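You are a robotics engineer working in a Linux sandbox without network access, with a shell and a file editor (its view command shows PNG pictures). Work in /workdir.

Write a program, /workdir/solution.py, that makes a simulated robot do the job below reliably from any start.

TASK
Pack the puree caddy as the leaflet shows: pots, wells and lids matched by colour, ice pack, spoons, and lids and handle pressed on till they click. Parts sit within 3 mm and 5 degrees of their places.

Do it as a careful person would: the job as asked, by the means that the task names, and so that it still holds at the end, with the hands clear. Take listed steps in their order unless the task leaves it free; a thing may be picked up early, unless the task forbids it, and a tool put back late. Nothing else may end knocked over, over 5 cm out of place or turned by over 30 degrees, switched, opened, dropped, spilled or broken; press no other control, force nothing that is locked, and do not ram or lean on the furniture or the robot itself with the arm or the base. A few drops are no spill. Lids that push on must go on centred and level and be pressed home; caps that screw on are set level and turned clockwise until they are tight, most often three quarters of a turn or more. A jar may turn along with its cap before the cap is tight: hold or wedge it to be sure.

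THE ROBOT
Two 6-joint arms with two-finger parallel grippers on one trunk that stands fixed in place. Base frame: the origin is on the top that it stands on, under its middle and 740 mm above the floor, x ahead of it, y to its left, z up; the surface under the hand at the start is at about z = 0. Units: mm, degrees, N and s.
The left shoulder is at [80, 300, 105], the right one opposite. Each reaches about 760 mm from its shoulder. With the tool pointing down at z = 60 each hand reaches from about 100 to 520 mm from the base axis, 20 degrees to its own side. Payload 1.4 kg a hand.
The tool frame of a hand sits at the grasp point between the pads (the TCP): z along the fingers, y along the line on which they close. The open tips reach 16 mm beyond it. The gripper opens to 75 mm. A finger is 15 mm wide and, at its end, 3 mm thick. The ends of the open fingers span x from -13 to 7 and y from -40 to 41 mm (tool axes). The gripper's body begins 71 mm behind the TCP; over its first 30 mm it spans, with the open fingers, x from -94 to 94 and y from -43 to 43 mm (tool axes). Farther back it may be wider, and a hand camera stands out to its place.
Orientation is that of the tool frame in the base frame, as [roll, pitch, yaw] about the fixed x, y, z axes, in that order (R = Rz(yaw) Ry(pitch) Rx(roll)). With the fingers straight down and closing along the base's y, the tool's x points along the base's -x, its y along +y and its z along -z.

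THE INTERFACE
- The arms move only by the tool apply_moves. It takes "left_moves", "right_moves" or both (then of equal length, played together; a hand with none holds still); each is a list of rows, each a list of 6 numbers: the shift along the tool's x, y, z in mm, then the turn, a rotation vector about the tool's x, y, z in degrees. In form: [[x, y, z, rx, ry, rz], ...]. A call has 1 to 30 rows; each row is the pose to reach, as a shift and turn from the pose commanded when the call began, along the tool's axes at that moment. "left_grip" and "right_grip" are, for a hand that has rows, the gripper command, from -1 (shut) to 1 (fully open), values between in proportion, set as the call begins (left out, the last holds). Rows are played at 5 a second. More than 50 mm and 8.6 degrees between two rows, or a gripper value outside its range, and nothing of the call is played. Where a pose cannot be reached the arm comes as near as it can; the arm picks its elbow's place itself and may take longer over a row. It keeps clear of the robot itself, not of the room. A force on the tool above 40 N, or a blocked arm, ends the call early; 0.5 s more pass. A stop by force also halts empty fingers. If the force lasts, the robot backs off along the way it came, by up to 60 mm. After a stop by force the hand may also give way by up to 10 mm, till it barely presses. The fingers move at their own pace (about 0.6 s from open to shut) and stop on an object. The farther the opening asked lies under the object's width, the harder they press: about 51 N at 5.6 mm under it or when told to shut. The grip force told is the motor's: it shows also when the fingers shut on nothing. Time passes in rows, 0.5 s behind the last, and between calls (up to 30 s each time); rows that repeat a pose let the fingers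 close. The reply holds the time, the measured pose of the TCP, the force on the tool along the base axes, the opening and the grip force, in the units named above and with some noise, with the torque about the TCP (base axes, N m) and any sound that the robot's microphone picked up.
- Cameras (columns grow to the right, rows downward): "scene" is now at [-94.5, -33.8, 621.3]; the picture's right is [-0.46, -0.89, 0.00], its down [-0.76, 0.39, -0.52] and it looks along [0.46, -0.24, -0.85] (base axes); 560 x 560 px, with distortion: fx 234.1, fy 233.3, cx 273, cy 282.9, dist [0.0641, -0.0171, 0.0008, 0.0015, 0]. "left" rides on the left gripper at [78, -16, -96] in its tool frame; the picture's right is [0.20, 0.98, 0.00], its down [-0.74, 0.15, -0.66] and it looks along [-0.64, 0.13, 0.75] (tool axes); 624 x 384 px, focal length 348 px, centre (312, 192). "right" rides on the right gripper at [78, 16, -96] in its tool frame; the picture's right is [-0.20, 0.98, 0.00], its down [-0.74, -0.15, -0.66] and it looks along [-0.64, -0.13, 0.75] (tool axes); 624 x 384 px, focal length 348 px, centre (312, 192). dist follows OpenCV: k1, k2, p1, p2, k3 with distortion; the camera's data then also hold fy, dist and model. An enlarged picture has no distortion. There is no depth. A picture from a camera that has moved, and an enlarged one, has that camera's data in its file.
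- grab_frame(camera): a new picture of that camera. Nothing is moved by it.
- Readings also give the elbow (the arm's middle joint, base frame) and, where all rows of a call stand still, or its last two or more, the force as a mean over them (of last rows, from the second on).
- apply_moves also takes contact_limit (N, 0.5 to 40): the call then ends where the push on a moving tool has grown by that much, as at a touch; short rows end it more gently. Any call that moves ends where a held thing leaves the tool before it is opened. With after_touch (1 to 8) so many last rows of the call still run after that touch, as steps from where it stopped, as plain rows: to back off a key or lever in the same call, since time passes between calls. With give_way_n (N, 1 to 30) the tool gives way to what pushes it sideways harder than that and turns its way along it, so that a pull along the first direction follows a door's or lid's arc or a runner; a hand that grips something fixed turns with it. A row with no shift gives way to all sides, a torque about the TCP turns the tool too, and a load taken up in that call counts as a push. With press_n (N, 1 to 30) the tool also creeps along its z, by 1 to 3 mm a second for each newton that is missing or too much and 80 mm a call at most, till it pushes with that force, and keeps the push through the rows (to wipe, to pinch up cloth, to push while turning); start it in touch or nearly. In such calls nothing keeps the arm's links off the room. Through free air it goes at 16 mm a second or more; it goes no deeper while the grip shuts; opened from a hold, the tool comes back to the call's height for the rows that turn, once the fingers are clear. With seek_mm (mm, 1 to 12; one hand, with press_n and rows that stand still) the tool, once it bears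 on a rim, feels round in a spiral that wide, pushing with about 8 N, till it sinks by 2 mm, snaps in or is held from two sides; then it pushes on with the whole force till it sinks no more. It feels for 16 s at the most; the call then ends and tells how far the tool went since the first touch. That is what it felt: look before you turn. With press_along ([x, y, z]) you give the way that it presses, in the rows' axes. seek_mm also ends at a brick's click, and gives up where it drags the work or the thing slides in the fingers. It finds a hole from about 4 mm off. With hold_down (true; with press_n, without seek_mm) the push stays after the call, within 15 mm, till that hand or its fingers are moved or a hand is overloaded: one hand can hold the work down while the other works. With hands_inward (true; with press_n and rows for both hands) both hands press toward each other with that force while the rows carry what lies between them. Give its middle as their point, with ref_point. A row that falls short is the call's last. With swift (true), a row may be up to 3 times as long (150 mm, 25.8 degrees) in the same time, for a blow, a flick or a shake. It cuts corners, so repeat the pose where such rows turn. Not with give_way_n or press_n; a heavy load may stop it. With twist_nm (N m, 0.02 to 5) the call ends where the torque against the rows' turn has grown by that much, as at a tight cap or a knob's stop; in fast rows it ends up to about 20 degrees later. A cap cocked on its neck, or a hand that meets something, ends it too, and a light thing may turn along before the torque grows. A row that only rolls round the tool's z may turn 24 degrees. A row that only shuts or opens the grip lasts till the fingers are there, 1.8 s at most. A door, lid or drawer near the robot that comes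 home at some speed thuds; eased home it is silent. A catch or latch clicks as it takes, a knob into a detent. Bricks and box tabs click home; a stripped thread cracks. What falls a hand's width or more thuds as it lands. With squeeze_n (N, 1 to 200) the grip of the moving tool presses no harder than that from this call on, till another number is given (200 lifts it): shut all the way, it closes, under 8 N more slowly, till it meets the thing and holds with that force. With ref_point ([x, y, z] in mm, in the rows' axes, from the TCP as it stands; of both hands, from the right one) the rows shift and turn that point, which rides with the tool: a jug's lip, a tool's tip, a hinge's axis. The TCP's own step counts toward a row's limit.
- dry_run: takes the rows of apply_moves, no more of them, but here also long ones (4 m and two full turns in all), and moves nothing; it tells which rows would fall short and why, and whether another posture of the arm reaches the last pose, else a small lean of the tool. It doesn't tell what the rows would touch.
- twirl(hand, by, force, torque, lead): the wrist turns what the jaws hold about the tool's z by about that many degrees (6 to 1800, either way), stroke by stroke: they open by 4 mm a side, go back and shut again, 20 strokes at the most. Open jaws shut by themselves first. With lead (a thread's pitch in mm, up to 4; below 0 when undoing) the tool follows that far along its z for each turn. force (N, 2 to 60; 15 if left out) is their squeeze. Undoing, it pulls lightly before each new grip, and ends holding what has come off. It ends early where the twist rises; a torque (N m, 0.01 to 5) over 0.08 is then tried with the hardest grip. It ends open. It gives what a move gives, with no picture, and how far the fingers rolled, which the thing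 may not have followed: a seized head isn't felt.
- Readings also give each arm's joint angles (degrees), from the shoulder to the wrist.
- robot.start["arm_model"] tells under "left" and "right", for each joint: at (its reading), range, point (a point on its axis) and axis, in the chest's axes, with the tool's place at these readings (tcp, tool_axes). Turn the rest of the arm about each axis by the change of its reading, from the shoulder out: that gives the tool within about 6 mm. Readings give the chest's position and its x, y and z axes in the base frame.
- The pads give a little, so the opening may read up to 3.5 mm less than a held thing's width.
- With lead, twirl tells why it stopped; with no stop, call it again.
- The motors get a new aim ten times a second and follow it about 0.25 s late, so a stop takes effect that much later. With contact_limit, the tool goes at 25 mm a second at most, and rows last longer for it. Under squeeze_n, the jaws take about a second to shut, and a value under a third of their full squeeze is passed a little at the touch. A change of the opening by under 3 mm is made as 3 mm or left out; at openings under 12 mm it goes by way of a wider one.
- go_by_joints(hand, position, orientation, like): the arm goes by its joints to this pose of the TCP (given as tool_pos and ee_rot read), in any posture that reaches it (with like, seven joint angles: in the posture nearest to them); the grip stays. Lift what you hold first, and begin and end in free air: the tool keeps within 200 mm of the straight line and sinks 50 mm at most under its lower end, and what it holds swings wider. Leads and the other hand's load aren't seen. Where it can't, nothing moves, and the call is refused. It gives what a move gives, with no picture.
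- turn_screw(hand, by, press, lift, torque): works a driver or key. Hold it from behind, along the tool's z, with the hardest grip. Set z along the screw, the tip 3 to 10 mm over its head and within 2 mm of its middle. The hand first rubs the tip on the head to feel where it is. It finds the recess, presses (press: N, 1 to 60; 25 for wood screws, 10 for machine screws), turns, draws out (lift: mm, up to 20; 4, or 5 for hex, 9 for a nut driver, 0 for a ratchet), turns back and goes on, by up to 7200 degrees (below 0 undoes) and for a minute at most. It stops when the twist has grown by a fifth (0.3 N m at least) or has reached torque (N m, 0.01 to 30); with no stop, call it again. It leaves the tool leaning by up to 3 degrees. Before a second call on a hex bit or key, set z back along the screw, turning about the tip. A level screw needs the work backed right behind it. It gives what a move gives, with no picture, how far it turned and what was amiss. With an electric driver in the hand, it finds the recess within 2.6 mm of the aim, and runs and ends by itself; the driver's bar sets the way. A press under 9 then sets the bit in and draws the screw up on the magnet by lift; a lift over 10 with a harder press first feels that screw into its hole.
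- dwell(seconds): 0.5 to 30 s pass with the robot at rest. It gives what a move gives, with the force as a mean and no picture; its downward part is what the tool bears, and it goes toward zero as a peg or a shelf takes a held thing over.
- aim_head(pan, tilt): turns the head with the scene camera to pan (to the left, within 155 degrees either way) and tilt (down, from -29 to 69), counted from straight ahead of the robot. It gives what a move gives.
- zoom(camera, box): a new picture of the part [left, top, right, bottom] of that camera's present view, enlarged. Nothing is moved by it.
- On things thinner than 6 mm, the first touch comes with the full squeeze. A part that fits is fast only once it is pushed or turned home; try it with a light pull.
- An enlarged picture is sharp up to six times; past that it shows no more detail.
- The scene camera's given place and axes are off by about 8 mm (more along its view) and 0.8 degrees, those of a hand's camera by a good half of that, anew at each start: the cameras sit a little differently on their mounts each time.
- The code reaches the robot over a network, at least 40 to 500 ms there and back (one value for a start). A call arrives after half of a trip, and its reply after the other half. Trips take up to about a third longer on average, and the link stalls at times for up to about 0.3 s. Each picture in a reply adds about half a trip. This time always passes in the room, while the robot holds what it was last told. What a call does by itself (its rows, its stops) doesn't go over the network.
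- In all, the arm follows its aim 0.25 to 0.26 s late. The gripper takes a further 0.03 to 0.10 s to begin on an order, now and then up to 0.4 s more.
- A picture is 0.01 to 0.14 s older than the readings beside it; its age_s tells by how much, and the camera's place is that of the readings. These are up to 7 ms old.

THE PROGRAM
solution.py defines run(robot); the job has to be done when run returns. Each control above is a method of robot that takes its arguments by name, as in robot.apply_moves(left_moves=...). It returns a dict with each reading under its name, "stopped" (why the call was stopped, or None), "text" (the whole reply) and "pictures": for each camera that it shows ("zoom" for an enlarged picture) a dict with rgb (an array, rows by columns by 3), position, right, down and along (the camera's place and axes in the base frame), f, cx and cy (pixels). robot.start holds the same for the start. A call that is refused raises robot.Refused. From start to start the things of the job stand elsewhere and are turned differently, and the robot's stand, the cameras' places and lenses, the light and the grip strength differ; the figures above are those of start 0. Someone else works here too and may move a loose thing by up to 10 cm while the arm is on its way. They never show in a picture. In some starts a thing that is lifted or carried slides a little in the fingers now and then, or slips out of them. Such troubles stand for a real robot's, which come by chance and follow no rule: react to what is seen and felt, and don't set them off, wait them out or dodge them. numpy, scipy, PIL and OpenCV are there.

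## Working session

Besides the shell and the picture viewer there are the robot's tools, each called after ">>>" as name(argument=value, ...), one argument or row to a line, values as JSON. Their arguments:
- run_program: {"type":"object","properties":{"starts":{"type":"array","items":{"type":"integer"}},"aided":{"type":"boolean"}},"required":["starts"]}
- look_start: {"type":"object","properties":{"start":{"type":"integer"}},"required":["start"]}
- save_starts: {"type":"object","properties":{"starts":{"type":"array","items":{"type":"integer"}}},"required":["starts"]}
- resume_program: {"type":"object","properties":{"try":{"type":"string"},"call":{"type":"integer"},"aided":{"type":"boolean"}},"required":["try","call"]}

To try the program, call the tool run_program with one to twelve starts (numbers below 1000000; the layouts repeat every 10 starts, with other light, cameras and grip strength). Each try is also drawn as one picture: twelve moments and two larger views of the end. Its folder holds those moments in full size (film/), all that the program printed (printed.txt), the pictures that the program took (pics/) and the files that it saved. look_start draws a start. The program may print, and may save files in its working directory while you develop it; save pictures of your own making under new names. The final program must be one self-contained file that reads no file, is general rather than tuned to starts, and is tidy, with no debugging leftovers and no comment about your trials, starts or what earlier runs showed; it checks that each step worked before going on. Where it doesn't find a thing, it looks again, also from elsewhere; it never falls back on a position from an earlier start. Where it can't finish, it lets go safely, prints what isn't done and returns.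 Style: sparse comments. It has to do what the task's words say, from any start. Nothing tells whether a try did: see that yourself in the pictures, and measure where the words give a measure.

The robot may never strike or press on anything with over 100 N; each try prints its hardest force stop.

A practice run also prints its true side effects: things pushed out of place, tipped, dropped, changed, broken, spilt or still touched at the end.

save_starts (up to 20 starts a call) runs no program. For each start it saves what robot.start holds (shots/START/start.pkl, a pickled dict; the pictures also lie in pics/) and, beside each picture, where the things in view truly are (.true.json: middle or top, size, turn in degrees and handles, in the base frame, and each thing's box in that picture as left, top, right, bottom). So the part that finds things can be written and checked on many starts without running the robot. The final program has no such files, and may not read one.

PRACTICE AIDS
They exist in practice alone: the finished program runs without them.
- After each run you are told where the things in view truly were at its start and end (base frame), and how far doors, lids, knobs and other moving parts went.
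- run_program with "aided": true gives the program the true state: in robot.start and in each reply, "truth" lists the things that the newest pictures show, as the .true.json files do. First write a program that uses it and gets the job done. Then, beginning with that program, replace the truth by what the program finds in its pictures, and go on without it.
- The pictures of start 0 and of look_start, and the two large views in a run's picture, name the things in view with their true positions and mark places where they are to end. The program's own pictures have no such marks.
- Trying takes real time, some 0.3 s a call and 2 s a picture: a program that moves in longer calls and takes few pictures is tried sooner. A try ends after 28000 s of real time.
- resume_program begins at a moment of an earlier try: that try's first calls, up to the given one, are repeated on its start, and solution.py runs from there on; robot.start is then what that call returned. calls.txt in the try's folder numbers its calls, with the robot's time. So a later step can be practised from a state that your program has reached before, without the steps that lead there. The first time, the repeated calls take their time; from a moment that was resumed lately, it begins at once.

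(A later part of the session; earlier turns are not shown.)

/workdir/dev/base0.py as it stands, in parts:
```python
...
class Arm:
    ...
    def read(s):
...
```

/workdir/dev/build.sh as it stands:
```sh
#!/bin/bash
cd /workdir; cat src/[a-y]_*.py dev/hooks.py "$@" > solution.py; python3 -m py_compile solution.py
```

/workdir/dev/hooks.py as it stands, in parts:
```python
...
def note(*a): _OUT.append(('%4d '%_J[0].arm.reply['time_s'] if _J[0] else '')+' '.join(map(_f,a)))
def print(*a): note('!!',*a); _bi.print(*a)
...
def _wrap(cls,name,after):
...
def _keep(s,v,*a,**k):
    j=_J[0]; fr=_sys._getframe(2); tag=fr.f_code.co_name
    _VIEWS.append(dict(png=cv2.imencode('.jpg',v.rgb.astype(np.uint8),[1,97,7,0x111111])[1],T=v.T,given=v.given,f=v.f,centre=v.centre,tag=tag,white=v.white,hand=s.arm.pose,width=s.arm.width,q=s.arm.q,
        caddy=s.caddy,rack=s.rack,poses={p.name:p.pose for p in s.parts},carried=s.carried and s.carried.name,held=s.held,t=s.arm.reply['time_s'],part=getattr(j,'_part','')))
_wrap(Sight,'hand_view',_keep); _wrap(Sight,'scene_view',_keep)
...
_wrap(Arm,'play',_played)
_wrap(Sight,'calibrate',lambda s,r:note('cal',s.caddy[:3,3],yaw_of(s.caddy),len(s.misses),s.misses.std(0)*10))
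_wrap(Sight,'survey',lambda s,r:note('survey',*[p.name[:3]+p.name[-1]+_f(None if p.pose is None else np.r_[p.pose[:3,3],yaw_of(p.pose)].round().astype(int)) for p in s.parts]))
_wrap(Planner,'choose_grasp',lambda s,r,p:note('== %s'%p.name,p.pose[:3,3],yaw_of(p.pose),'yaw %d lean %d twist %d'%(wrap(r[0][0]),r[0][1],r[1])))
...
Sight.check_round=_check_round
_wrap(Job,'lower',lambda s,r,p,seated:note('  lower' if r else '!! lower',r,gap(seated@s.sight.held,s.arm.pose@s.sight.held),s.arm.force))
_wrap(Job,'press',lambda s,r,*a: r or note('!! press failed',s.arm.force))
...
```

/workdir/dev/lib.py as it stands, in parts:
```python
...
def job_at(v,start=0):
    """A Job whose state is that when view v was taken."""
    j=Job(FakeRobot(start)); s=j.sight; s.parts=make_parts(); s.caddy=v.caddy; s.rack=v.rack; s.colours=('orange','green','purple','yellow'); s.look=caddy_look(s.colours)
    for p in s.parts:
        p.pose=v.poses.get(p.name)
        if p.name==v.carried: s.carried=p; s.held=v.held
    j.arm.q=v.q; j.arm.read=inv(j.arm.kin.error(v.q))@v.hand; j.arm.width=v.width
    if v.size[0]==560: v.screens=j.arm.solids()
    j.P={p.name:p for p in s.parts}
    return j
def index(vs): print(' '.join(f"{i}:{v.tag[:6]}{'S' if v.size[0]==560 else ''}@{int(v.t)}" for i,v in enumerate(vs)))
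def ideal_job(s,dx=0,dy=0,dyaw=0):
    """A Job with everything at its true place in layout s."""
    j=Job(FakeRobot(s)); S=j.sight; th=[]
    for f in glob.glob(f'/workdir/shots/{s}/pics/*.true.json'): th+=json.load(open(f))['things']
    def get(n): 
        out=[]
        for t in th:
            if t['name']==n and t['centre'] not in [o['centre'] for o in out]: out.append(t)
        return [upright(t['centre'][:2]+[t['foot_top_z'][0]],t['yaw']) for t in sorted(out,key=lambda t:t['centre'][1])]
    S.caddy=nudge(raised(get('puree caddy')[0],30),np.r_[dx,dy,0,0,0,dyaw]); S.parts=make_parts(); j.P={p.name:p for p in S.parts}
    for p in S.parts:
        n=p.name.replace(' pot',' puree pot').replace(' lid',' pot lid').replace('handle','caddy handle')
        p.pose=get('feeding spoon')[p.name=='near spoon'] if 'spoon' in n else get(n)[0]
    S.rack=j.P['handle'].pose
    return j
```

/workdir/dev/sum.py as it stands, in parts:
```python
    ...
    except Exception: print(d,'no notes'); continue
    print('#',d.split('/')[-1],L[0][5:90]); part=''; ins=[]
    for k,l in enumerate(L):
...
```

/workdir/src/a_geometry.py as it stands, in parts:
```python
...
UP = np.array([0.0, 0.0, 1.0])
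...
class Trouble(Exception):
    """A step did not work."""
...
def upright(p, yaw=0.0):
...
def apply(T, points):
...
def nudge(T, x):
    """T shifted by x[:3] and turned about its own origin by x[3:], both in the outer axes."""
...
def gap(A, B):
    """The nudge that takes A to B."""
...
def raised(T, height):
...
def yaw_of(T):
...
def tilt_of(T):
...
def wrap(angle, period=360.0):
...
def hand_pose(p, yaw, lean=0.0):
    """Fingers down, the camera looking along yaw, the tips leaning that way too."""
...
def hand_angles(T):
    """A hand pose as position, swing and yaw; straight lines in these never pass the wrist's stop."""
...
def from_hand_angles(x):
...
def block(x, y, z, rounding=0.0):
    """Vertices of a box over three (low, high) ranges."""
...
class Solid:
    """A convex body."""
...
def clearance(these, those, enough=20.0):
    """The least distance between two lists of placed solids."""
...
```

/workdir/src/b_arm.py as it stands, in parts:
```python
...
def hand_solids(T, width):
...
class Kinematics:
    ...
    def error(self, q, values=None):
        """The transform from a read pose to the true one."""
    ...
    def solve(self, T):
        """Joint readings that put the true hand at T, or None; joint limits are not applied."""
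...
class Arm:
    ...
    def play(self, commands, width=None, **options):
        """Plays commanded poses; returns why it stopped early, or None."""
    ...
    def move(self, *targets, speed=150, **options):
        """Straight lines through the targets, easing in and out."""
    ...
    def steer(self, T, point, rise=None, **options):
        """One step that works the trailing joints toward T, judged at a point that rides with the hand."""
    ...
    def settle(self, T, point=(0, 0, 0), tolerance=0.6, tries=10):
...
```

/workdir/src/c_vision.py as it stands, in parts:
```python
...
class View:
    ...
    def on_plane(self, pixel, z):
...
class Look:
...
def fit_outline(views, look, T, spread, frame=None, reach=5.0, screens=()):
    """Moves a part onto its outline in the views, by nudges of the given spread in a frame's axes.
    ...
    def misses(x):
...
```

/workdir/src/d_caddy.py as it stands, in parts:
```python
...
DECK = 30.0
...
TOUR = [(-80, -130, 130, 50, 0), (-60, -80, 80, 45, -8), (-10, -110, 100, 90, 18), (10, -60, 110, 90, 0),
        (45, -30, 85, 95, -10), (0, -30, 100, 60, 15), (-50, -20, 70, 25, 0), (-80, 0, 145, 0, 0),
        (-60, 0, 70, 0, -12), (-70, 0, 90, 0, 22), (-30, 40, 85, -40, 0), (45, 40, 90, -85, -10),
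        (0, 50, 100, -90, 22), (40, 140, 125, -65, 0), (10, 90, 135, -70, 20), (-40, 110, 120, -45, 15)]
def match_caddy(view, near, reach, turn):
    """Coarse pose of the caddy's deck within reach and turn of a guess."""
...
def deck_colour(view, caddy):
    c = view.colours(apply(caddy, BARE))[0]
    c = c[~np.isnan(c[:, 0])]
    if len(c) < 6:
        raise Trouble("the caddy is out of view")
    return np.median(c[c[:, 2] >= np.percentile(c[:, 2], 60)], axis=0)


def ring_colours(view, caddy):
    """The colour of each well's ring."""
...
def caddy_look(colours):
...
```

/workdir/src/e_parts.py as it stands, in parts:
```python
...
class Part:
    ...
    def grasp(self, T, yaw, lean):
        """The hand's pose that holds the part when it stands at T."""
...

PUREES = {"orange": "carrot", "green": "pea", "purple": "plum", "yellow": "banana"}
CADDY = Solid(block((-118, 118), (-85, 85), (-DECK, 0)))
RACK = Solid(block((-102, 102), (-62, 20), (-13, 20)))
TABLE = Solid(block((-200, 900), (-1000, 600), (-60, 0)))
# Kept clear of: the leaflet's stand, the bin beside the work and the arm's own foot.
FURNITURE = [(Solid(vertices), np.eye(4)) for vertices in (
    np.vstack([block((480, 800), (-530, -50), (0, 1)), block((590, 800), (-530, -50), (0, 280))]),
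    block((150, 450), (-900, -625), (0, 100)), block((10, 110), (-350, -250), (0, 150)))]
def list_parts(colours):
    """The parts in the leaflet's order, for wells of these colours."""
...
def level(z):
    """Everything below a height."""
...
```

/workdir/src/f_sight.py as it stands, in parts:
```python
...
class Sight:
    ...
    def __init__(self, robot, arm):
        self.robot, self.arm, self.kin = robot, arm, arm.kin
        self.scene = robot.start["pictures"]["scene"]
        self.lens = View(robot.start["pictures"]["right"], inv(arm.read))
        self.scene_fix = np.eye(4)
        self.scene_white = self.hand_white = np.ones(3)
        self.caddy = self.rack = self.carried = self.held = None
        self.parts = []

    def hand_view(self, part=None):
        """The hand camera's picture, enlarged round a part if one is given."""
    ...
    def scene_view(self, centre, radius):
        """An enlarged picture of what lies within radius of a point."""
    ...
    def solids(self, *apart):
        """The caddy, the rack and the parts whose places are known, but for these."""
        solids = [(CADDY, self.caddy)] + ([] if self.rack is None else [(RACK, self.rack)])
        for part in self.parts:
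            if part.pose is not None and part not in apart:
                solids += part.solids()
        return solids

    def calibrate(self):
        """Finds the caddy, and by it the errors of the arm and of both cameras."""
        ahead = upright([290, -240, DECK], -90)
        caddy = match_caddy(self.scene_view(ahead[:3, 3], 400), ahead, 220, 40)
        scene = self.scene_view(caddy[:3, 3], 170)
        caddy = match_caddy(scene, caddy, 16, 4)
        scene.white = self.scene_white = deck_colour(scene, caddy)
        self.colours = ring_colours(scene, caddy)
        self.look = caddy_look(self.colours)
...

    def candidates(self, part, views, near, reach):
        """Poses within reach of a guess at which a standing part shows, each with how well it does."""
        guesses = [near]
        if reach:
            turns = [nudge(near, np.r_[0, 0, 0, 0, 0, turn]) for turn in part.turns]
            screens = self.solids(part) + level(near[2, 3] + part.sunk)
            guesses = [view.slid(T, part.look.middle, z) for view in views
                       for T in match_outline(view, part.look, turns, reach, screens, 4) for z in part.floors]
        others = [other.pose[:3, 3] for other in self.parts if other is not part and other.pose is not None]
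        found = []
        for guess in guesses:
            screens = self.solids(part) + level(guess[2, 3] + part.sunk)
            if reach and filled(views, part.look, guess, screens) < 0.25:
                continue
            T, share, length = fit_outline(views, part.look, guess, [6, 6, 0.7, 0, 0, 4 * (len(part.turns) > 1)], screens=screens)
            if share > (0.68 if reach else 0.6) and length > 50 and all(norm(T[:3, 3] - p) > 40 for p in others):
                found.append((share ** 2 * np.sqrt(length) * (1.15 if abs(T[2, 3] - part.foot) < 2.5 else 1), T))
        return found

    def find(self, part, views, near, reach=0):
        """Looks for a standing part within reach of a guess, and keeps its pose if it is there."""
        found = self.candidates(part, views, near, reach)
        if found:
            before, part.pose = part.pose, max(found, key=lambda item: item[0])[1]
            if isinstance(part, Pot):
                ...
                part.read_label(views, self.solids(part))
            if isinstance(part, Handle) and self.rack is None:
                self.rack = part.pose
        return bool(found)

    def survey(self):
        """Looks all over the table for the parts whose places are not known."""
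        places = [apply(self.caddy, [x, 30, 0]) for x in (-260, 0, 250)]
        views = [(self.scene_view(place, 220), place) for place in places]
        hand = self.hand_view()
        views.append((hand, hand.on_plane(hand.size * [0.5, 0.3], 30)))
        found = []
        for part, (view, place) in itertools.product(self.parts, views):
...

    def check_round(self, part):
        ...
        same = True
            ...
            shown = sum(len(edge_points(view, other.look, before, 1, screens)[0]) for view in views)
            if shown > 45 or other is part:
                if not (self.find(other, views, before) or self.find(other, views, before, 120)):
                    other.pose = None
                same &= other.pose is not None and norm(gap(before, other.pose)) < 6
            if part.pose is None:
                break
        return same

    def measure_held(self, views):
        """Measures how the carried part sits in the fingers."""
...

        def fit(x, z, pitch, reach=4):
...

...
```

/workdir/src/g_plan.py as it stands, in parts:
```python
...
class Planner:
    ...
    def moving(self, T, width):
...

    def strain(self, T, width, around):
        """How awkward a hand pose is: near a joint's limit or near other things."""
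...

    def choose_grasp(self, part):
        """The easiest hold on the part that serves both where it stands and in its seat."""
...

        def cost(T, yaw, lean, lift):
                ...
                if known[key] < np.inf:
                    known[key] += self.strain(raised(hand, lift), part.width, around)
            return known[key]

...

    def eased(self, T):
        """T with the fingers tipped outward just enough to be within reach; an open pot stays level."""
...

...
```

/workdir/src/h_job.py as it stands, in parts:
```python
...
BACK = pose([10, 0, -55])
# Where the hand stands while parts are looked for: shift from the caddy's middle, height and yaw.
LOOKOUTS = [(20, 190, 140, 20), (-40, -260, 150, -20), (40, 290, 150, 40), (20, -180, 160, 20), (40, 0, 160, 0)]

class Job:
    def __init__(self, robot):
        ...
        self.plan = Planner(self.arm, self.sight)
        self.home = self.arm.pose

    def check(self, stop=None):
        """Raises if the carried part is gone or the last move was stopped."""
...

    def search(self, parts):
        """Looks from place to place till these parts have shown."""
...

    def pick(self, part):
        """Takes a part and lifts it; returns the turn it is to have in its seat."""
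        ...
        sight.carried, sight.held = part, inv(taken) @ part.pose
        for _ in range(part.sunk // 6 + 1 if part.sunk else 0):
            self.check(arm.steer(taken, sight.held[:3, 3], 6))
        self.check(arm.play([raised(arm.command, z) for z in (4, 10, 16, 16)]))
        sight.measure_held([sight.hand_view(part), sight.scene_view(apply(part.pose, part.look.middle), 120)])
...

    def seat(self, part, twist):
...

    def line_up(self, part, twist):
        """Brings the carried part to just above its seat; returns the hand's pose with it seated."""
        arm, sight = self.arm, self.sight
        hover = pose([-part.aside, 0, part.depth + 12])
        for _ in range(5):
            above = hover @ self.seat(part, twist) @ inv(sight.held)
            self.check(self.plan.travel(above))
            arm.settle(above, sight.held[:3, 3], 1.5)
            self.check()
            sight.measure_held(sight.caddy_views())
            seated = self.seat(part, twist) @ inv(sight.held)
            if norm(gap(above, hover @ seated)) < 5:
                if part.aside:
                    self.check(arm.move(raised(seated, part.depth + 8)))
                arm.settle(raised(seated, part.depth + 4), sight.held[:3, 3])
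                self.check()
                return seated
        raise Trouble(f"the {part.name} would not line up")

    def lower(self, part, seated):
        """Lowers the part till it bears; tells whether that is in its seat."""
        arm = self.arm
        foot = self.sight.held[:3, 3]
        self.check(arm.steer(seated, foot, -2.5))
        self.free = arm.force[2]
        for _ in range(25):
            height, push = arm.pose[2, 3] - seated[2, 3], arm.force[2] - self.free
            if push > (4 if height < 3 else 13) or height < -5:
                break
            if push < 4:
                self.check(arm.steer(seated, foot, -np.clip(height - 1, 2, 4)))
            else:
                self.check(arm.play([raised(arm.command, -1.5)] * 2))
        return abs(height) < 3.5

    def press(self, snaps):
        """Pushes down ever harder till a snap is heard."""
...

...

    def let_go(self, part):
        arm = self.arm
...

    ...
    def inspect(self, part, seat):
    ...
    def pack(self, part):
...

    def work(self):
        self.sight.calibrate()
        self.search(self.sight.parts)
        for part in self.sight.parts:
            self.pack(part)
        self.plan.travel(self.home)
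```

```bash
cd /workdir && python3 - <<'E'
s=open('src/f_sight.py').read()
i=s.index('    def calibrate'); j=s.index('    def candidates')
s=s[:i]+'''    def find_caddy(self):
        """Finds the caddy with the head camera, and lists the parts for the colours of its wells."""
        ahead = upright([290, -240, DECK], -90)
        caddy = match_caddy(self.scene_view(ahead[:3, 3], 400), ahead, 220, 40)
        scene = self.scene_view(caddy[:3, 3], 170)
        caddy = match_caddy(scene, caddy, 16, 4)
        scene.white = self.scene_white = deck_colour(scene, caddy)
        colours = ring_colours(scene, caddy)
        self.look = caddy_look(colours)
        in_scene, share, _ = fit_outline([scene], self.look, caddy, [10, 10, 15, 2, 2, 3])
        if share > 0.6:
            self.caddy, self.scene_fix, self.parts = caddy, caddy @ inv(in_scene), list_parts(colours)
        return share > 0.6

    def sighting(self):
        """The joints, the hand camera's given pose, the caddy's pose as it sees it and its white; or None."""
        view = self.hand_view()
        seen = match_caddy(view, self.caddy, 30, 6)
        view.white = deck_colour(view, seen)
        for reach in (6, 3):
            seen, share, length = fit_outline([view], self.look, seen, [10, 10, 10, 4, 4, 4], reach=reach)
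        return (self.arm.q, view.given, inv(view.T) @ seen, view.white) if share > 0.6 and length > 300 else None

    def calibrate(self, sightings):
        """Fits the errors of the arm and of both cameras to sightings of the caddy."""
        caddy, self.misses = self.kin.fit([sighting[:3] for sighting in sightings], self.caddy)
        shift = caddy @ inv(self.caddy)
        self.caddy, self.scene_fix = caddy, shift @ self.scene_fix
        self.hand_white = np.median([sighting[3] for sighting in sightings], axis=0)
        for thing in self.parts + [self.rack]:
            if thing.pose is not None:
                thing.pose = shift @ thing.pose

    def track_caddy(self):
        """Measures the caddy anew with the head camera, and returns the view. What is packed goes with it."""
        scene = self.scene_view(apply(self.caddy, UP * 20), 170)
        screens = self.solids()[1:]
        T, share, length = fit_outline([scene], self.look, self.caddy, [2, 2, 0, 0, 0, 1], screens=screens)
        if share < 0.7:
            wide = self.scene_view(self.caddy[:3, 3], 280)
            guess = match_caddy(wide, self.caddy, 130, 40)
            moved = fit_outline([wide], self.look, guess, [6, 6, 0, 0, 0, 3], screens=screens)
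            if moved[1] > share:
                scene, (T, share, length) = wide, moved
        if share < 0.45:
            raise Trouble("the caddy was not found")
        for part in self.parts:
            if part.packed:
                part.pose = T @ inv(self.caddy) @ part.pose
        self.caddy = T
        return scene

    def caddy_views(self):
        """Both cameras' views of the caddy, made to agree on where it is."""
        hand, scene = self.hand_view(), self.track_caddy()
        seen, share, _ = fit_outline([hand], self.look, self.caddy, [0.7] * 3 + [0.35] * 3, hand.T, 4, self.solids()[1:])
        if share > 0.6:
            hand.T = self.caddy @ inv(seen) @ hand.T
        return [hand, scene]

'''+s[j:]
s=s.replace('''        self.caddy = self.rack = self.carried = self.held = None
        self.parts = []
''','''        self.caddy = self.look = self.carried = self.held = None
        self.parts, self.rack = [], Rack()
''')
s=s.replace('''        solids = [(CADDY, self.caddy)] + ([] if self.rack is None else [(RACK, self.rack)])
        for part in self.parts:
            if part.pose is not None and part not in apart:
                solids += part.solids()
''','''        solids = [(CADDY, self.caddy)]
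        for thing in self.parts + [self.rack]:
            if thing.pose is not None and thing not in apart:
                solids += thing.solids()
''')
s=s.replace('''            if isinstance(part, Handle) and self.rack is None:
                self.rack = part.pose
''','''            if isinstance(part, Handle) and (self.rack.pose is None or norm(gap(self.rack.pose, part.pose)) < 10):
                self.rack.pose = part.pose
            if isinstance(part, Spoon) and self.rack.pose is not None:
                part.pose = upright(part.pose[:3, 3], yaw_of(self.rack.pose))
''')
s=s.replace('''    def survey(self):
''','''    def survey(self, by_hand=True):
''')
s=s.replace('''        hand = self.hand_view()
        views.append((hand, hand.on_plane(hand.size * [0.5, 0.3], 30)))
''','''        if by_hand:
            hand = self.hand_view()
            views.append((hand, hand.on_plane(hand.size * [0.5, 0.3], 30)))
''')
s=s.replace("places = [apply(self.caddy, [x, 30, 0]) for x in (-260, 0, 250)]","places = np.array([[320, y, 30] for y in (20, -240, -490)])")
i=s.index("            if shown > 45 or other is part:"); j=s.index("    def measure_held")
s=s[:i]+'''            if shown > 45 or other is part:
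                found = self.find(other, views, before) or self.find(other, views, before, 120)
                if not found and other is part:
                    part.pose = None
                    return False
                same &= norm(gap(before, other.pose)) < 6
        return same

'''+s[j:]
open('src/f_sight.py','w').write(s)

s=open('src/e_parts.py').read()
s=s.replace('''RACK = Solid(block((-102, 102), (-62, 20), (-13, 20)))
''','')
s=s.replace('''PUREES = {''','''class Rack:
    """The block that holds the spoons and the handle; its pose is that of the handle in it."""

    body, pose = Solid(block((-102, 102), (-62, 20), (-13, 20))), None

    def solids(self):
        return [(self.body, self.pose)]


PUREES = {''')
open('src/e_parts.py','w').write(s)

s=open('src/d_caddy.py').read()
s=s.replace('''        raise Trouble("the caddy is out of view")
''','''        return view.white
''')
open('src/d_caddy.py','w').write(s)

s=open('src/g_plan.py').read()
i=s.index('    def strain'); j=s.index('    def choose_grasp')
s=s[:i]+'''    def strain(self, T, width, around, slack=0):
        """How awkward a hand pose is: near other things, or near a joint's limit that it may pass by slack."""
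        room = clearance(hand_solids(T, width), around, 12)
        margin = self.kin.margin(T) if room > 2.5 else -90
        return np.inf if margin < 1 - slack else ((12 - room) / 3) ** 2 + (max(0, 9 - margin) / 3) ** 2

'''+s[j:]
s=s.replace("self.strain(raised(hand, lift), part.width, around)","self.strain(raised(hand, lift), part.width, around, min(part.may_tip, 8))")
i=s.index('    def eased'); 
s=s[:i]+'''    def eased(self, T, point=(0, 0, 0)):
        """T with the fingers tipped outward, about a point of the hand, just enough to be within reach."""
        axis = np.cross(T[:3, 3] - self.kin.base, UP)
        limit = 40 if self.sight.carried is None else self.sight.carried.may_tip
        tipped, angle = T, 0
        while angle < limit and (margin := self.kin.margin(tipped)) < 2:
            angle = min(angle + min(2.5 - margin, 8), limit)
            tipped = nudge(T @ pose(point), np.r_[0, 0, 0, angle * axis / norm(axis)]) @ inv(pose(point))
        return tipped

    def travel(self, target, speed=150):
        """Goes to a hand pose by the shortest of some routes that keeps clear of everything."""
        arm = self.arm
        around = self.sight.solids(self.sight.carried) + FURNITURE + level(14 if self.sight.carried else 0)
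        start = arm.pose

        def room(T):
            return clearance(self.moving(T, arm.width), around, 18)

        def via(T, height, radius):
            out = (T[:3, 3] - self.kin.base) * [1, 1, 0]
            return pose(UP * max(0, height - T[2, 3]) - out * max(0, 1 - radius / norm(out))) @ T

        def shortfall(T):
            free, (begin, end) = room(T), (norm(T[:3, 3] - E[:3, 3]) for E in (start, target))
            if free < 0.5 and (rooms[0] > 0.5 or begin > 40):
                return np.inf
            return min(18, rooms[0] - 1 + 0.3 * begin, rooms[1] - 1 + 0.3 * end) - free - 3 * min(0, self.kin.margin(T) + 1)

        routes = [[start, via(start, height, radius), via(target, height, radius), target]
                  for height in (0, 90, 110, 130, 150, 170, 190, 215, 240) for radius in (600, 400, 360, 320, 270)]
        routes = {round(sum(norm(gap(a, b)[:3]) for a, b in zip(r, r[1:])), 3): r for r in routes}
        rooms, least, best = (room(start), room(target)), 12, None
        for _, route in sorted(routes.items()):
            knots, short, way = [hand_angles(T) for T in route], 0, []
            for x in np.vstack([np.linspace(a, b, 2 + int(norm(b - a) / 15))[1:] for a, b in zip(knots, knots[1:])]):
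                way.append(self.eased(from_hand_angles(x)))
                short = max(short, shortfall(way[-1]))
                if short >= least:
                    break
            else:
                least, best = short - 1, way
                if short < 1:
                    break
        if best is None:
            raise Trouble("there is no free way for the hand")
        return arm.move(*best, speed=speed)


'''
open('src/g_plan.py','w').write(s)

s=open('src/h_job.py').read()
i=s.index('# Where the hand stands'); j=s.index('class Job')
s=s[:i]+'''# Where the hand stands while parts are looked for: position and yaw.
LOOKOUTS = [((240, -500, 150), -20), ((300, -50, 140), 20), ((320, 50, 150), 40), ((290, -410, 160), 20), ((320, -240, 170), 0)]
# Offsets with which a part is offered to its seat, one after the other.
OFFERS = [(0, 0), (0, 0), (1.2, -0.9), (-1.2, 0.9), (0.9, 1.2), (-0.9, -1.2), (2.4, -1.8), (-2.4, 1.8)]


'''+s[j:]
i=s.index('    def search'); j=s.index('    def pick')
s=s[:i]+'''    def visit(self, T):
        """Takes the empty hand to a pose if there is room and a way; tells whether it did."""
        if self.arm.kin.margin(T) < 0 or clearance(hand_solids(T, self.arm.width), self.sight.solids() + FURNITURE) < 12:
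            return False
        try:
            self.check(self.plan.travel(T))
        except Trouble:
            return False
        return True

    def tour(self):
        """Calibrates by looking at the caddy from many sides; tells whether it stood still and showed well."""
        sight, sightings = self.sight, []
        for k, (x, y, z, yaw, lean) in enumerate(TOUR, 1):
            sighting = self.visit(hand_pose(sight.caddy[:3, 3] * [1, 1, 0] + [x, y, z], yaw, lean)) and sight.sighting()
            if sighting:
                sightings.append(sighting)
            if not sighting or k in (1, 3, 6, 10, len(TOUR)):
                before = sight.caddy
                sight.track_caddy()
                if norm(gap(before, sight.caddy)) > 1.5:
                    return False
                if sightings:
                    sight.calibrate(sightings)
        return len(sightings) >= 8

    def prepare(self):
        if not any(self.sight.find_caddy() for _ in range(3)):
            raise Trouble("the caddy was not found")
        self.sight.survey(by_hand=False)
        if not any(self.tour() for _ in range(4)):
            raise Trouble("the caddy did not show well enough to calibrate on")
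        self.search(self.sight.parts)

    def search(self, parts):
        """Looks from place to place till these parts have shown."""
        here = self.arm.pose[:3, 3]
        for lookout in [None] + sorted(LOOKOUTS, key=lambda lookout: norm(lookout[0] - here)):
            if any(part.pose is None for part in parts) and (not lookout or self.visit(self.plan.eased(hand_pose(*lookout)))):
                self.sight.survey()

    def lifted(self, hand, height):
        """A hand pose with the carried part raised, and tipped about its foot where the arm's reach demands."""
        return self.plan.eased(raised(hand, height), self.sight.held[:3, 3])

    def lift(self, hand, height):
        """Draws the carried part straight up from where that hand pose holds it."""
        arm = self.arm
        for _ in range(15):
            risen = arm.pose[2, 3] - hand[2, 3]
            if risen > height:
                return
            self.check(arm.steer(self.lifted(hand, risen + 6), self.sight.held[:3, 3], 6))
        raise Trouble(f"the {self.sight.carried.name} is stuck")

'''+s[j:]
s=s.replace('''        for _ in range(part.sunk // 6 + 1 if part.sunk else 0):
            self.check(arm.steer(taken, sight.held[:3, 3], 6))
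''','''        if part.sunk:
            self.lift(taken, part.sunk - 2)
''')
i=s.index('    def line_up'); j=s.index('    def press')
s=s[:i]+'''    def line_up(self, part, twist):
        """Brings the carried part to above its seat; returns the hand's pose with it seated."""
        arm, sight = self.arm, self.sight
        aside = pose([-part.aside, 0, 0])
        for _ in range(5):
            planned = self.seat(part, twist) @ inv(sight.held)
            above = self.lifted(aside @ planned, part.depth + 12)
            self.check(self.plan.travel(above))
            arm.settle(above, sight.held[:3, 3], 1.5)
            self.check()
            sight.measure_held(sight.caddy_views())
            seated = self.seat(part, twist) @ inv(sight.held)
            if norm(gap(planned, seated)) < 5:
                if part.aside:
                    self.check(arm.move(self.lifted(seated, part.depth + 8)))
                return seated
        raise Trouble(f"the {part.name} would not line up")

    def lower(self, seated, start):
        """Lowers the carried part from a height till it bears; tells whether that is with the hand at seated."""
        arm, foot = self.arm, self.sight.held[:3, 3]
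        arm.settle(self.lifted(seated, start), foot)
        self.check()
        self.check(arm.steer(self.lifted(seated, start), foot, -2.5))
        self.free = arm.force[2]
        for _ in range(25):
            height, push = (apply(arm.pose, foot) - apply(seated, foot))[2], arm.force[2] - self.free
            if push > (4 if height < 3 else 13) or height < -5:
                break
            if push < 4:
                self.check(arm.steer(self.lifted(seated, height - 3), foot, -np.clip(height - 1, 2, 4)))
            else:
                self.check(arm.play([raised(arm.command, -1.5)] * 2))
        return abs(height) < 3.5

'''+s[j:]
i=s.index('    def put'); j=s.index('    def let_go')
s=s[:i]+'''    def ease_off(self):
        self.arm.play([raised(self.arm.command, max(0, self.arm.force[2] - self.free - 2) / 2.8)] * 2)

    def put(self, part, twist):
        arm = self.arm
        for x, y in OFFERS:
            seated = pose([x, y, 0]) @ self.line_up(part, twist)
            snaps = arm.snaps
            home = self.lower(seated, part.depth + 4) and (not part.clicks or self.press(snaps))
            self.ease_off()
            if home:
                break
            self.lift(seated, part.depth + 6)
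        else:
            raise Trouble(f"the {part.name} would not go home")
        self.let_go(part)
        self.inspect(part, self.seat(part, twist))

'''+s[j:]
i=s.index('    def work')
s=s[:i]+'''    def work(self):
        self.prepare()
        far, near = (part for part in self.sight.parts if isinstance(part, Spoon))
        for part in self.sight.parts:
            if part is far and far.pose is not None and near.pose is not None:
                near.pose, far.pose = sorted((far.pose, near.pose), key=lambda T: norm(T[:3, 3] - self.arm.kin.base))
            self.pack(part)
        any(self.visit(self.plan.eased(hand_pose(*lookout))) for lookout in LOOKOUTS)
'''
s=s.replace("        self.home = self.arm.pose\n","        self.free = 0\n")
open('src/h_job.py','w').write(s)

s=open('dev/hooks.py').read()
s=s.replace("rack=s.rack,","rack=s.rack.pose,kin=s.kin.values,")
s=s.replace("_wrap(Sight,'calibrate',lambda s,r:note('cal',s.caddy[:3,3],yaw_of(s.caddy),len(s.misses),s.misses.std(0)*10))","_wrap(Job,'tour',lambda j,r:note('cal' if r else '!! cal',j.sight.caddy[:3,3],yaw_of(j.sight.caddy),*((len(j.sight.misses),j.sight.misses.std(0)*10) if r else ())))\n_wrap(Job,'visit',lambda j,r,T:r or note('!! no visit',hand_angles(T)))")
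s=s.replace("_wrap(Sight,'survey',lambda s,r:","_wrap(Sight,'survey',lambda s,r,**k:")
s=s.replace("lambda s,r,p,seated:note('  lower'","lambda s,r,seated,h:note('  lower'")
open('dev/hooks.py','w').write(s)
s=open('dev/lib.py').read()
s=s.replace("s.rack=v.rack;","s.rack.pose=v.rack; j.arm.kin.values=getattr(v,'kin',j.arm.kin.values);").replace("S.rack=j.P","S.rack.pose=j.P")
open('dev/lib.py','w').write(s)
s=open('dev/sum.py').read()
s=s.replace("L[0][5:90]","[l[5:90] for l in L if l[5:8]=='cal']")
open('dev/sum.py','w').write(s)
E
dev/build.sh dev/main.py; cd dev; cat > t.py <<'E'
from lib import *
import time
for s,dx in [(1,0),(1,-40),(1,-70),(6,100)]:
    j=ideal_job(s,dx); S=j.sight; k=j.arm.kin
    def mv(*a,**kw):
        T=a[-1]; q=k.solve(T); j.arm.q=q; j.arm.read=inv(k.error(q))@T; mv.h=max(x[2,3] for x in a)
    j.arm.move=mv; out=[]
    print(s,dx,'tour',sum(j.visit(hand_pose(S.caddy[:3,3]*[1,1,0]+[x,y,z],yaw,lean)) for x,y,z,yaw,lean in TOUR),end=' ')
    for p in S.parts:
      t=time.time()
      try:
        side,tw=j.plan.choose_grasp(p); G=p.grasp(p.pose,*side); j.arm.width=min(75,p.width+30)
        j.plan.travel(j.plan.eased(G@BACK)); S.carried=p; S.held=inv(G)@p.pose; j.arm.width=p.width; mv(j.lifted(G,p.sunk+16))
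        seated=S.caddy@p.seat@upright([0,0,0],tw)@inv(S.held)
        A=j.lifted(pose([-p.aside,0,0])@seated,p.depth+12); j.plan.travel(A); out.append('%d/%d/%d h%d t%d %.0fs'%(wrap(side[0]),side[1],tw,mv.h,tilt_of(A@S.held),time.time()-t))
        S.carried=None; j.arm.width=p.width+12; mv(j.plan.eased(seated@BACK))
      except Trouble as e: out.append(p.name+str(e)); S.carried=None
      p.pose=S.caddy@p.seat
    print(' | '.join(out), [j.visit(j.plan.eased(hand_pose(*l))) for l in LOOKOUTS])
E
python3 t.py
```

```text
1 0 tour 14 28/10/0 h130 t0 2s | 18/0/0 h130 t0 2s | 48/0/0 h110 t0 2s | 48/0/0 h130 t0 2s | -20/5/40 h110 t0 1s | -10/25/20 h110 t0 1s | -40/0/80 h110 t0 1s | 0/25/340 h150 t0 2s | 93/25/0 h150 t0 5s | -90/20/0 h170 t0 1s | -90/15/0 h170 t1 1s | -90/15/0 h170 t0 3s [True, True, True, True, True]
1 -40 tour 12 28/10/0 h130 t0 2s | 18/0/0 h130 t0 2s | 48/0/0 h110 t0 2s | 18/0/0 h130 t0 2s | -20/5/40 h110 t0 1s | -10/25/20 h110 t0 1s | -30/0/60 h110 t0 1s | 10/25/80 h90 t0 5s | 93/25/0 h150 t0 5s | -90/20/0 h170 t0 1s | -90/10/0 h170 t15 1s | 90/0/0 h240 t0 3s [True, True, True, True, True]
1 -70 tour 9 28/10/0 h130 t0 2s | 18/0/0 h130 t0 2s | 48/0/0 h110 t0 2s | 18/5/0 h130 t0 3s | -20/5/60 h110 t0 1s | 0/25/340 h130 t0 1s | -30/0/60 h110 t0 1s | -90/0/100 h90 t0 4s | 93/25/0 h150 t0 6s | -90/20/0 h170 t0 1s | near spoonthere is no free way for the hand | 90/0/0 h240 t0 4s [True, True, True, True, True]
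6 100 tour 16 51/10/0 h150 t0 2s | 81/0/0 h110 t0 2s | 41/0/0 h110 t0 2s | 51/5/0 h130 t0 2s | -79/15/80 h110 t0 1s | -9/25/20 h110 t0 1s | -39/0/60 h110 t0 1s | 1/25/0 h110 t0 1s | 86/25/0 h150 t0 5s | -89/20/0 h170 t2 1s | -89/20/0 h170 t0 0s | -89/20/0 h190 t1 1s [True, True, True, True, True]
```

>>> run_program(
  starts=[2,6,7,8,21,24],
)

```text
start 2: the program ran to its end; ended at 696 s after 561 calls; force stops 0; side effects: none; picture: runs/014_start2/film.png
truly, at the start (base frame, mm): puree caddy middle [288.0, -231.0, 15.0], turned -93.0 degrees; carrot puree pot middle [324.0, 58.0, 39.0], turned -115.0 degrees; pea puree pot middle [239.0, -38.0, 39.0], turned -95.0 degrees; plum puree pot middle [324.0, -38.0, 39.0], turned -75.0 degrees; banana puree pot middle [239.0, 58.0, 39.0], turned -55.0 degrees; ice pack middle [424.0, 10.0, 35.0], turned -90.0 degrees; feeding spoon middle [399.0, -448.0, 71.0], turned -95.0 degrees; feeding spoon middle [392.0, -528.0, 71.0], turned -95.0 degrees; orange pot lid middle [237.0, -522.0, 15.0], turned -95.0 degrees; green pot lid middle [330.0, -434.0, 15.0], turned -95.0 degrees; purple pot lid middle [245.0, -427.0, 15.0], turned -95.0 degrees; yellow pot lid middle [321.0, -530.0, 15.0], turned -95.0 degrees; caddy handle middle [437.0, -492.0, 70.0], turned -95.0 degrees; right caddy parts board middle [326.0, -482.0, 17.0], turned -95.0 degrees; small laundry bin middle [305.0, -735.0, 38.0], turned -90.0 degrees; orange t-shirt middle [317.0, -742.0, 33.0], its own corners (two of the hem, then the upper outer ends) [[262.0, -773.0, 6.0], [273.0, -707.0, 6.0], [298.0, -658.0, 8.0], [345.0, -766.0, 5.0]], the middle of its top edge [317.0, -680.0, 31.0], 21% lying open
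truly, at the end (base frame, mm): puree caddy middle [288.0, -231.0, 15.0], turned -93.0 degrees; carrot puree pot middle [341.0, -191.0, 31.0], turned -93.0 degrees; pea puree pot middle [337.0, -275.0, 31.0], turned -94.0 degrees; plum puree pot middle [241.0, -186.0, 31.0], turned -94.0 degrees; banana puree pot middle [237.0, -272.0, 31.0], turned -94.0 degrees; ice pack middle [288.0, -232.0, 37.0], turned -93.0 degrees; feeding spoon middle [231.0, -328.0, 66.0], turned -93.0 degrees; feeding spoon middle [334.0, -334.0, 66.0], turned -93.0 degrees; orange pot lid middle [341.0, -191.0, 55.0], turned -35.0 degrees; green pot lid middle [337.0, -275.0, 55.0], turned -55.0 degrees; purple pot lid middle [241.0, -186.0, 55.0], turned -15.0 degrees; yellow pot lid middle [237.0, -272.0, 55.0], turned -114.0 degrees; caddy handle middle [288.0, -231.0, 67.0], turned -93.0 degrees; right caddy parts board middle [326.0, -482.0, 17.0], turned -95.0 degrees; small laundry bin middle [305.0, -735.0, 38.0], turned -90.0 degrees; orange t-shirt middle [317.0, -742.0, 33.0], its own corners (two of the hem, then the upper outer ends) [[262.0, -773.0, 6.0], [273.0, -707.0, 6.0], [298.0, -658.0, 8.0], [345.0, -766.0, 5.0]], the middle of its top edge [317.0, -680.0, 31.0], 21% lying open

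start 6: the program ran to its end; ended at 1678 s after 1721 calls; force stops 0; side effects: banana pot is still touched; picture: runs/014_start6/film.png
truly, at the start (base frame, mm): puree caddy middle [293.0, -243.0, 15.0], turned -90.0 degrees; carrot puree pot middle [338.0, 72.0, 39.0], turned -119.0 degrees; pea puree pot middle [247.0, -18.0, 39.0], turned -99.0 degrees; plum puree pot middle [332.0, -24.0, 39.0], turned -79.0 degrees; banana puree pot middle [254.0, 78.0, 39.0], turned -59.0 degrees; ice pack middle [435.0, 17.0, 35.0], turned -94.0 degrees; feeding spoon middle [393.0, -440.0, 71.0], turned -89.0 degrees; feeding spoon middle [394.0, -520.0, 71.0], turned -89.0 degrees; orange pot lid middle [239.0, -529.0, 15.0], turned -89.0 degrees; green pot lid middle [323.0, -432.0, 15.0], turned -89.0 degrees; purple pot lid middle [238.0, -433.0, 15.0], turned -89.0 degrees; yellow pot lid middle [324.0, -528.0, 15.0], turned -89.0 degrees; caddy handle middle [435.0, -479.0, 70.0], turned -89.0 degrees; right caddy parts board middle [323.0, -480.0, 17.0], turned -89.0 degrees; small laundry bin middle [305.0, -735.0, 38.0], turned -90.0 degrees; orange t-shirt middle [317.0, -742.0, 33.0], its own corners (two of the hem, then the upper outer ends) [[262.0, -773.0, 6.0], [273.0, -707.0, 6.0], [298.0, -658.0, 8.0], [345.0, -766.0, 5.0]], the middle of its top edge [317.0, -680.0, 31.0], 21% lying open
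truly, at the end (base frame, mm): puree caddy middle [214.0, -245.0, 15.0], turned -91.0 degrees; carrot puree pot middle [265.0, -204.0, 31.0], turned -90.0 degrees; pea puree pot middle [262.0, -288.0, 31.0], turned -91.0 degrees; plum puree pot middle [165.0, -202.0, 31.0], turned -92.0 degrees; banana puree pot middle [162.0, -284.0, 67.0], turned -92.0 degrees; ice pack middle [435.0, 17.0, 35.0], turned -94.0 degrees; feeding spoon middle [393.0, -440.0, 71.0], turned -89.0 degrees; feeding spoon middle [394.0, -520.0, 71.0], turned -89.0 degrees; orange pot lid middle [239.0, -529.0, 15.0], turned -89.0 degrees; green pot lid middle [323.0, -432.0, 15.0], turned -89.0 degrees; purple pot lid middle [238.0, -433.0, 15.0], turned -89.0 degrees; yellow pot lid middle [324.0, -528.0, 15.0], turned -89.0 degrees; caddy handle middle [435.0, -479.0, 70.0], turned -89.0 degrees; right caddy parts board middle [323.0, -480.0, 17.0], turned -89.0 degrees; left caddy parts board middle [335.0, 24.0, 7.0], turned -94.0 degrees; puree caddy leaflet middle [598.0, -338.0, 133.0], turned -95.0 degrees
the banana pot would not go home
the banana pot would not go home
the banana pot would not go home
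the banana pot would not go home

start 7: the program ran to its end; ended at 879 s after 577 calls; force stops 0; side effects: none; picture: runs/014_start7/film.png
truly, at the start (base frame, mm): puree caddy middle [290.0, -225.0, 15.0], turned -96.0 degrees; carrot puree pot middle [330.0, 66.0, 39.0], turned -116.0 degrees; pea puree pot middle [244.0, -29.0, 39.0], turned -96.0 degrees; plum puree pot middle [329.0, -30.0, 39.0], turned -76.0 degrees; banana puree pot middle [245.0, 67.0, 39.0], turned -56.0 degrees; ice pack middle [429.0, 16.0, 35.0], turned -91.0 degrees; feeding spoon middle [376.0, -431.0, 71.0], turned -89.0 degrees; feeding spoon middle [378.0, -511.0, 71.0], turned -89.0 degrees; orange pot lid middle [223.0, -522.0, 15.0], turned -89.0 degrees; green pot lid middle [306.0, -425.0, 15.0], turned -89.0 degrees; purple pot lid middle [221.0, -426.0, 15.0], turned -89.0 degrees; yellow pot lid middle [308.0, -521.0, 15.0], turned -89.0 degrees; caddy handle middle [419.0, -471.0, 70.0], turned -89.0 degrees; right caddy parts board middle [307.0, -473.0, 17.0], turned -89.0 degrees; small laundry bin middle [305.0, -735.0, 38.0], turned -90.0 degrees; orange t-shirt middle [317.0, -742.0, 33.0], its own corners (two of the hem, then the upper outer ends) [[262.0, -773.0, 6.0], [273.0, -707.0, 6.0], [298.0, -658.0, 8.0], [345.0, -766.0, 5.0]], the middle of its top edge [317.0, -680.0, 31.0], 21% lying open
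truly, at the end (base frame, mm): puree caddy middle [290.0, -225.0, 15.0], turned -96.0 degrees; carrot puree pot middle [344.0, -188.0, 31.0], turned -96.0 degrees; pea puree pot middle [336.0, -272.0, 31.0], turned -95.0 degrees; plum puree pot middle [244.0, -180.0, 31.0], turned -99.0 degrees; banana puree pot middle [236.0, -262.0, 31.0], turned -96.0 degrees; ice pack middle [291.0, -225.0, 37.0], turned -95.0 degrees; feeding spoon middle [229.0, -320.0, 66.0], turned -95.0 degrees; feeding spoon middle [332.0, -329.0, 66.0], turned -96.0 degrees; orange pot lid middle [344.0, -188.0, 55.0], turned -46.0 degrees; green pot lid middle [336.0, -272.0, 55.0], turned -89.0 degrees; purple pot lid middle [244.0, -180.0, 55.0], turned -29.0 degrees; yellow pot lid middle [236.0, -262.0, 55.0], turned -28.0 degrees; caddy handle middle [419.0, -471.0, 70.0], turned -89.0 degrees; right caddy parts board middle [307.0, -473.0, 17.0], turned -89.0 degrees; orange t-shirt middle [317.0, -742.0, 33.0], its own corners (two of the hem, then the upper outer ends) [[262.0, -773.0, 6.0], [273.0, -707.0, 6.0], [298.0, -658.0, 8.0], [345.0, -766.0, 5.0]], the middle of its top edge [317.0, -680.0, 31.0], 21% lying open; small laundry bin middle [305.0, -735.0, 38.0], turned -90.0 degrees
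the banana pot slipped out of the fingers
the yellow lid is not between the fingers
the handle is not between the fingers
the handle is not between the fingers
the handle is not between the fingers
the handle is not between the fingers

start 8: the program ran to its end; ended at 634 s after 552 calls; force stops 0; side effects: none; picture: runs/014_start8/film.png
truly, at the start (base frame, mm): puree caddy middle [288.0, -237.0, 15.0], turned -95.0 degrees; carrot puree pot middle [331.0, 65.0, 39.0], turned -121.0 degrees; pea puree pot middle [237.0, -22.0, 39.0], turned -101.0 degrees; plum puree pot middle [321.0, -31.0, 39.0], turned -81.0 degrees; banana puree pot middle [246.0, 73.0, 39.0], turned -61.0 degrees; ice pack middle [426.0, 7.0, 35.0], turned -96.0 degrees; feeding spoon middle [395.0, -440.0, 71.0], turned -90.0 degrees; feeding spoon middle [395.0, -520.0, 71.0], turned -90.0 degrees; orange pot lid middle [240.0, -528.0, 15.0], turned -90.0 degrees; green pot lid middle [325.0, -432.0, 15.0], turned -90.0 degrees; purple pot lid middle [240.0, -432.0, 15.0], turned -90.0 degrees; yellow pot lid middle [325.0, -528.0, 15.0], turned -90.0 degrees; caddy handle middle [437.0, -480.0, 70.0], turned -90.0 degrees; right caddy parts board middle [325.0, -480.0, 17.0], turned -90.0 degrees; small laundry bin middle [305.0, -735.0, 38.0], turned -90.0 degrees; orange t-shirt middle [317.0, -742.0, 33.0], its own corners (two of the hem, then the upper outer ends) [[262.0, -773.0, 6.0], [273.0, -707.0, 6.0], [298.0, -658.0, 8.0], [345.0, -766.0, 5.0]], the middle of its top edge [317.0, -680.0, 31.0], 21% lying open
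truly, at the end (base frame, mm): puree caddy middle [288.0, -237.0, 15.0], turned -95.0 degrees; carrot puree pot middle [341.0, -200.0, 31.0], turned -95.0 degrees; pea puree pot middle [334.0, -284.0, 31.0], turned -95.0 degrees; plum puree pot middle [241.0, -192.0, 31.0], turned -95.0 degrees; banana puree pot middle [235.0, -274.0, 31.0], turned -97.0 degrees; ice pack middle [288.0, -237.0, 37.0], turned -95.0 degrees; feeding spoon middle [228.0, -333.0, 66.0], turned -96.0 degrees; feeding spoon middle [332.0, -342.0, 66.0], turned -95.0 degrees; orange pot lid middle [341.0, -200.0, 55.0], turned -70.0 degrees; green pot lid middle [334.0, -284.0, 55.0], turned -70.0 degrees; purple pot lid middle [241.0, -192.0, 55.0], turned -10.0 degrees; yellow pot lid middle [235.0, -274.0, 55.0], turned -110.0 degrees; caddy handle middle [288.0, -237.0, 67.0], turned -95.0 degrees; right caddy parts board middle [325.0, -480.0, 17.0], turned -90.0 degrees; left caddy parts board middle [326.0, 17.0, 7.0], turned -96.0 degrees; puree caddy leaflet middle [576.0, -329.0, 133.0], turned -88.0 degrees

start 21: the program ran to its end; ended at 360 s after 383 calls; force stops 0; side effects: none; picture: runs/014_start21/film.png
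truly, at the start (base frame, mm): puree caddy middle [279.0, -237.0, 15.0], turned -95.0 degrees; carrot puree pot middle [330.0, 59.0, 39.0], turned -112.0 degrees; pea puree pot middle [250.0, -41.0, 39.0], turned -92.0 degrees; plum puree pot middle [335.0, -37.0, 39.0], turned -72.0 degrees; banana puree pot middle [245.0, 55.0, 39.0], turned -52.0 degrees; ice pack middle [432.0, 16.0, 35.0], turned -87.0 degrees; feeding spoon middle [395.0, -440.0, 71.0], turned -90.0 degrees; feeding spoon middle [395.0, -520.0, 71.0], turned -90.0 degrees; orange pot lid middle [240.0, -528.0, 15.0], turned -90.0 degrees; green pot lid middle [325.0, -432.0, 15.0], turned -90.0 degrees; purple pot lid middle [240.0, -432.0, 15.0], turned -90.0 degrees; yellow pot lid middle [325.0, -528.0, 15.0], turned -90.0 degrees; caddy handle middle [437.0, -480.0, 70.0], turned -90.0 degrees; right caddy parts board middle [325.0, -480.0, 17.0], turned -90.0 degrees; small laundry bin middle [305.0, -735.0, 38.0], turned -90.0 degrees; orange t-shirt middle [317.0, -742.0, 33.0], its own corners (two of the hem, then the upper outer ends) [[262.0, -773.0, 6.0], [273.0, -707.0, 6.0], [298.0, -658.0, 8.0], [345.0, -766.0, 5.0]], the middle of its top edge [317.0, -680.0, 31.0], 21% lying open
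truly, at the end (base frame, mm): puree caddy middle [279.0, -238.0, 15.0], turned -95.0 degrees; carrot puree pot middle [333.0, -200.0, 31.0], turned -95.0 degrees; pea puree pot middle [325.0, -284.0, 31.0], turned -95.0 degrees; plum puree pot middle [232.0, -192.0, 31.0], turned -96.0 degrees; banana puree pot middle [226.0, -275.0, 31.0], turned -99.0 degrees; ice pack middle [432.0, 16.0, 35.0], turned -87.0 degrees; feeding spoon middle [395.0, -440.0, 71.0], turned -90.0 degrees; feeding spoon middle [395.0, -520.0, 71.0], turned -90.0 degrees; orange pot lid middle [240.0, -528.0, 15.0], turned -90.0 degrees; green pot lid middle [325.0, -432.0, 15.0], turned -90.0 degrees; purple pot lid middle [240.0, -432.0, 15.0], turned -90.0 degrees; yellow pot lid middle [325.0, -528.0, 15.0], turned -90.0 degrees; caddy handle middle [437.0, -480.0, 70.0], turned -90.0 degrees; right caddy parts board middle [325.0, -480.0, 17.0], turned -90.0 degrees; left caddy parts board middle [332.0, 11.0, 7.0], turned -87.0 degrees; puree caddy leaflet middle [587.0, -229.0, 133.0], turned -90.0 degrees
the banana pot was not where it had shown
the banana pot does not sit in its place
the banana pot was not where it had shown
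the banana pot was not where it had shown

start 24: the program ran to its end; ended at 627 s after 553 calls; force stops 0; side effects: none; picture: runs/014_start24/film.png
truly, at the start (base frame, mm): puree caddy middle [262.0, -242.0, 15.0], turned -89.0 degrees; carrot puree pot middle [315.0, 65.0, 39.0], turned -109.0 degrees; pea puree pot middle [240.0, -39.0, 39.0], turned -89.0 degrees; plum puree pot middle [325.0, -31.0, 39.0], turned -69.0 degrees; banana puree pot middle [230.0, 56.0, 39.0], turned -49.0 degrees; ice pack middle [419.0, 27.0, 35.0], turned -84.0 degrees; feeding spoon middle [392.0, -442.0, 71.0], turned -89.0 degrees; feeding spoon middle [393.0, -522.0, 71.0], turned -89.0 degrees; orange pot lid middle [238.0, -532.0, 15.0], turned -89.0 degrees; green pot lid middle [322.0, -435.0, 15.0], turned -89.0 degrees; purple pot lid middle [237.0, -436.0, 15.0], turned -89.0 degrees; yellow pot lid middle [323.0, -531.0, 15.0], turned -89.0 degrees; caddy handle middle [435.0, -481.0, 70.0], turned -89.0 degrees; right caddy parts board middle [323.0, -483.0, 17.0], turned -89.0 degrees; small laundry bin middle [305.0, -735.0, 38.0], turned -90.0 degrees; orange t-shirt middle [317.0, -742.0, 33.0], its own corners (two of the hem, then the upper outer ends) [[262.0, -773.0, 6.0], [273.0, -707.0, 6.0], [298.0, -658.0, 8.0], [345.0, -766.0, 5.0]], the middle of its top edge [317.0, -680.0, 31.0], 21% lying open
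truly, at the end (base frame, mm): puree caddy middle [262.0, -243.0, 15.0], turned -89.0 degrees; carrot puree pot middle [310.0, -200.0, 31.0], turned -89.0 degrees; pea puree pot middle [312.0, -283.0, 31.0], turned -90.0 degrees; plum puree pot middle [212.0, -201.0, 31.0], turned -90.0 degrees; banana puree pot middle [212.0, -285.0, 31.0], turned -90.0 degrees; ice pack middle [262.0, -243.0, 37.0], turned -89.0 degrees; feeding spoon middle [210.0, -343.0, 66.0], turned -90.0 degrees; feeding spoon middle [315.0, -342.0, 66.0], turned -90.0 degrees; orange pot lid middle [310.0, -200.0, 55.0], turned -68.0 degrees; green pot lid middle [312.0, -283.0, 55.0], turned -89.0 degrees; purple pot lid middle [212.0, -201.0, 55.0], turned -29.0 degrees; yellow pot lid middle [212.0, -285.0, 55.0], turned -108.0 degrees; caddy handle middle [262.0, -243.0, 67.0], turned -89.0 degrees; right caddy parts board middle [323.0, -483.0, 17.0], turned -89.0 degrees; small laundry bin middle [305.0, -735.0, 38.0], turned -90.0 degrees; orange t-shirt middle [317.0, -742.0, 33.0], its own corners (two of the hem, then the upper outer ends) [[262.0, -773.0, 6.0], [273.0, -707.0, 6.0], [298.0, -658.0, 8.0], [345.0, -766.0, 5.0]], the middle of its top edge [317.0, -680.0, 31.0], 21% lying open
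the ice pack is not between the fingers
```

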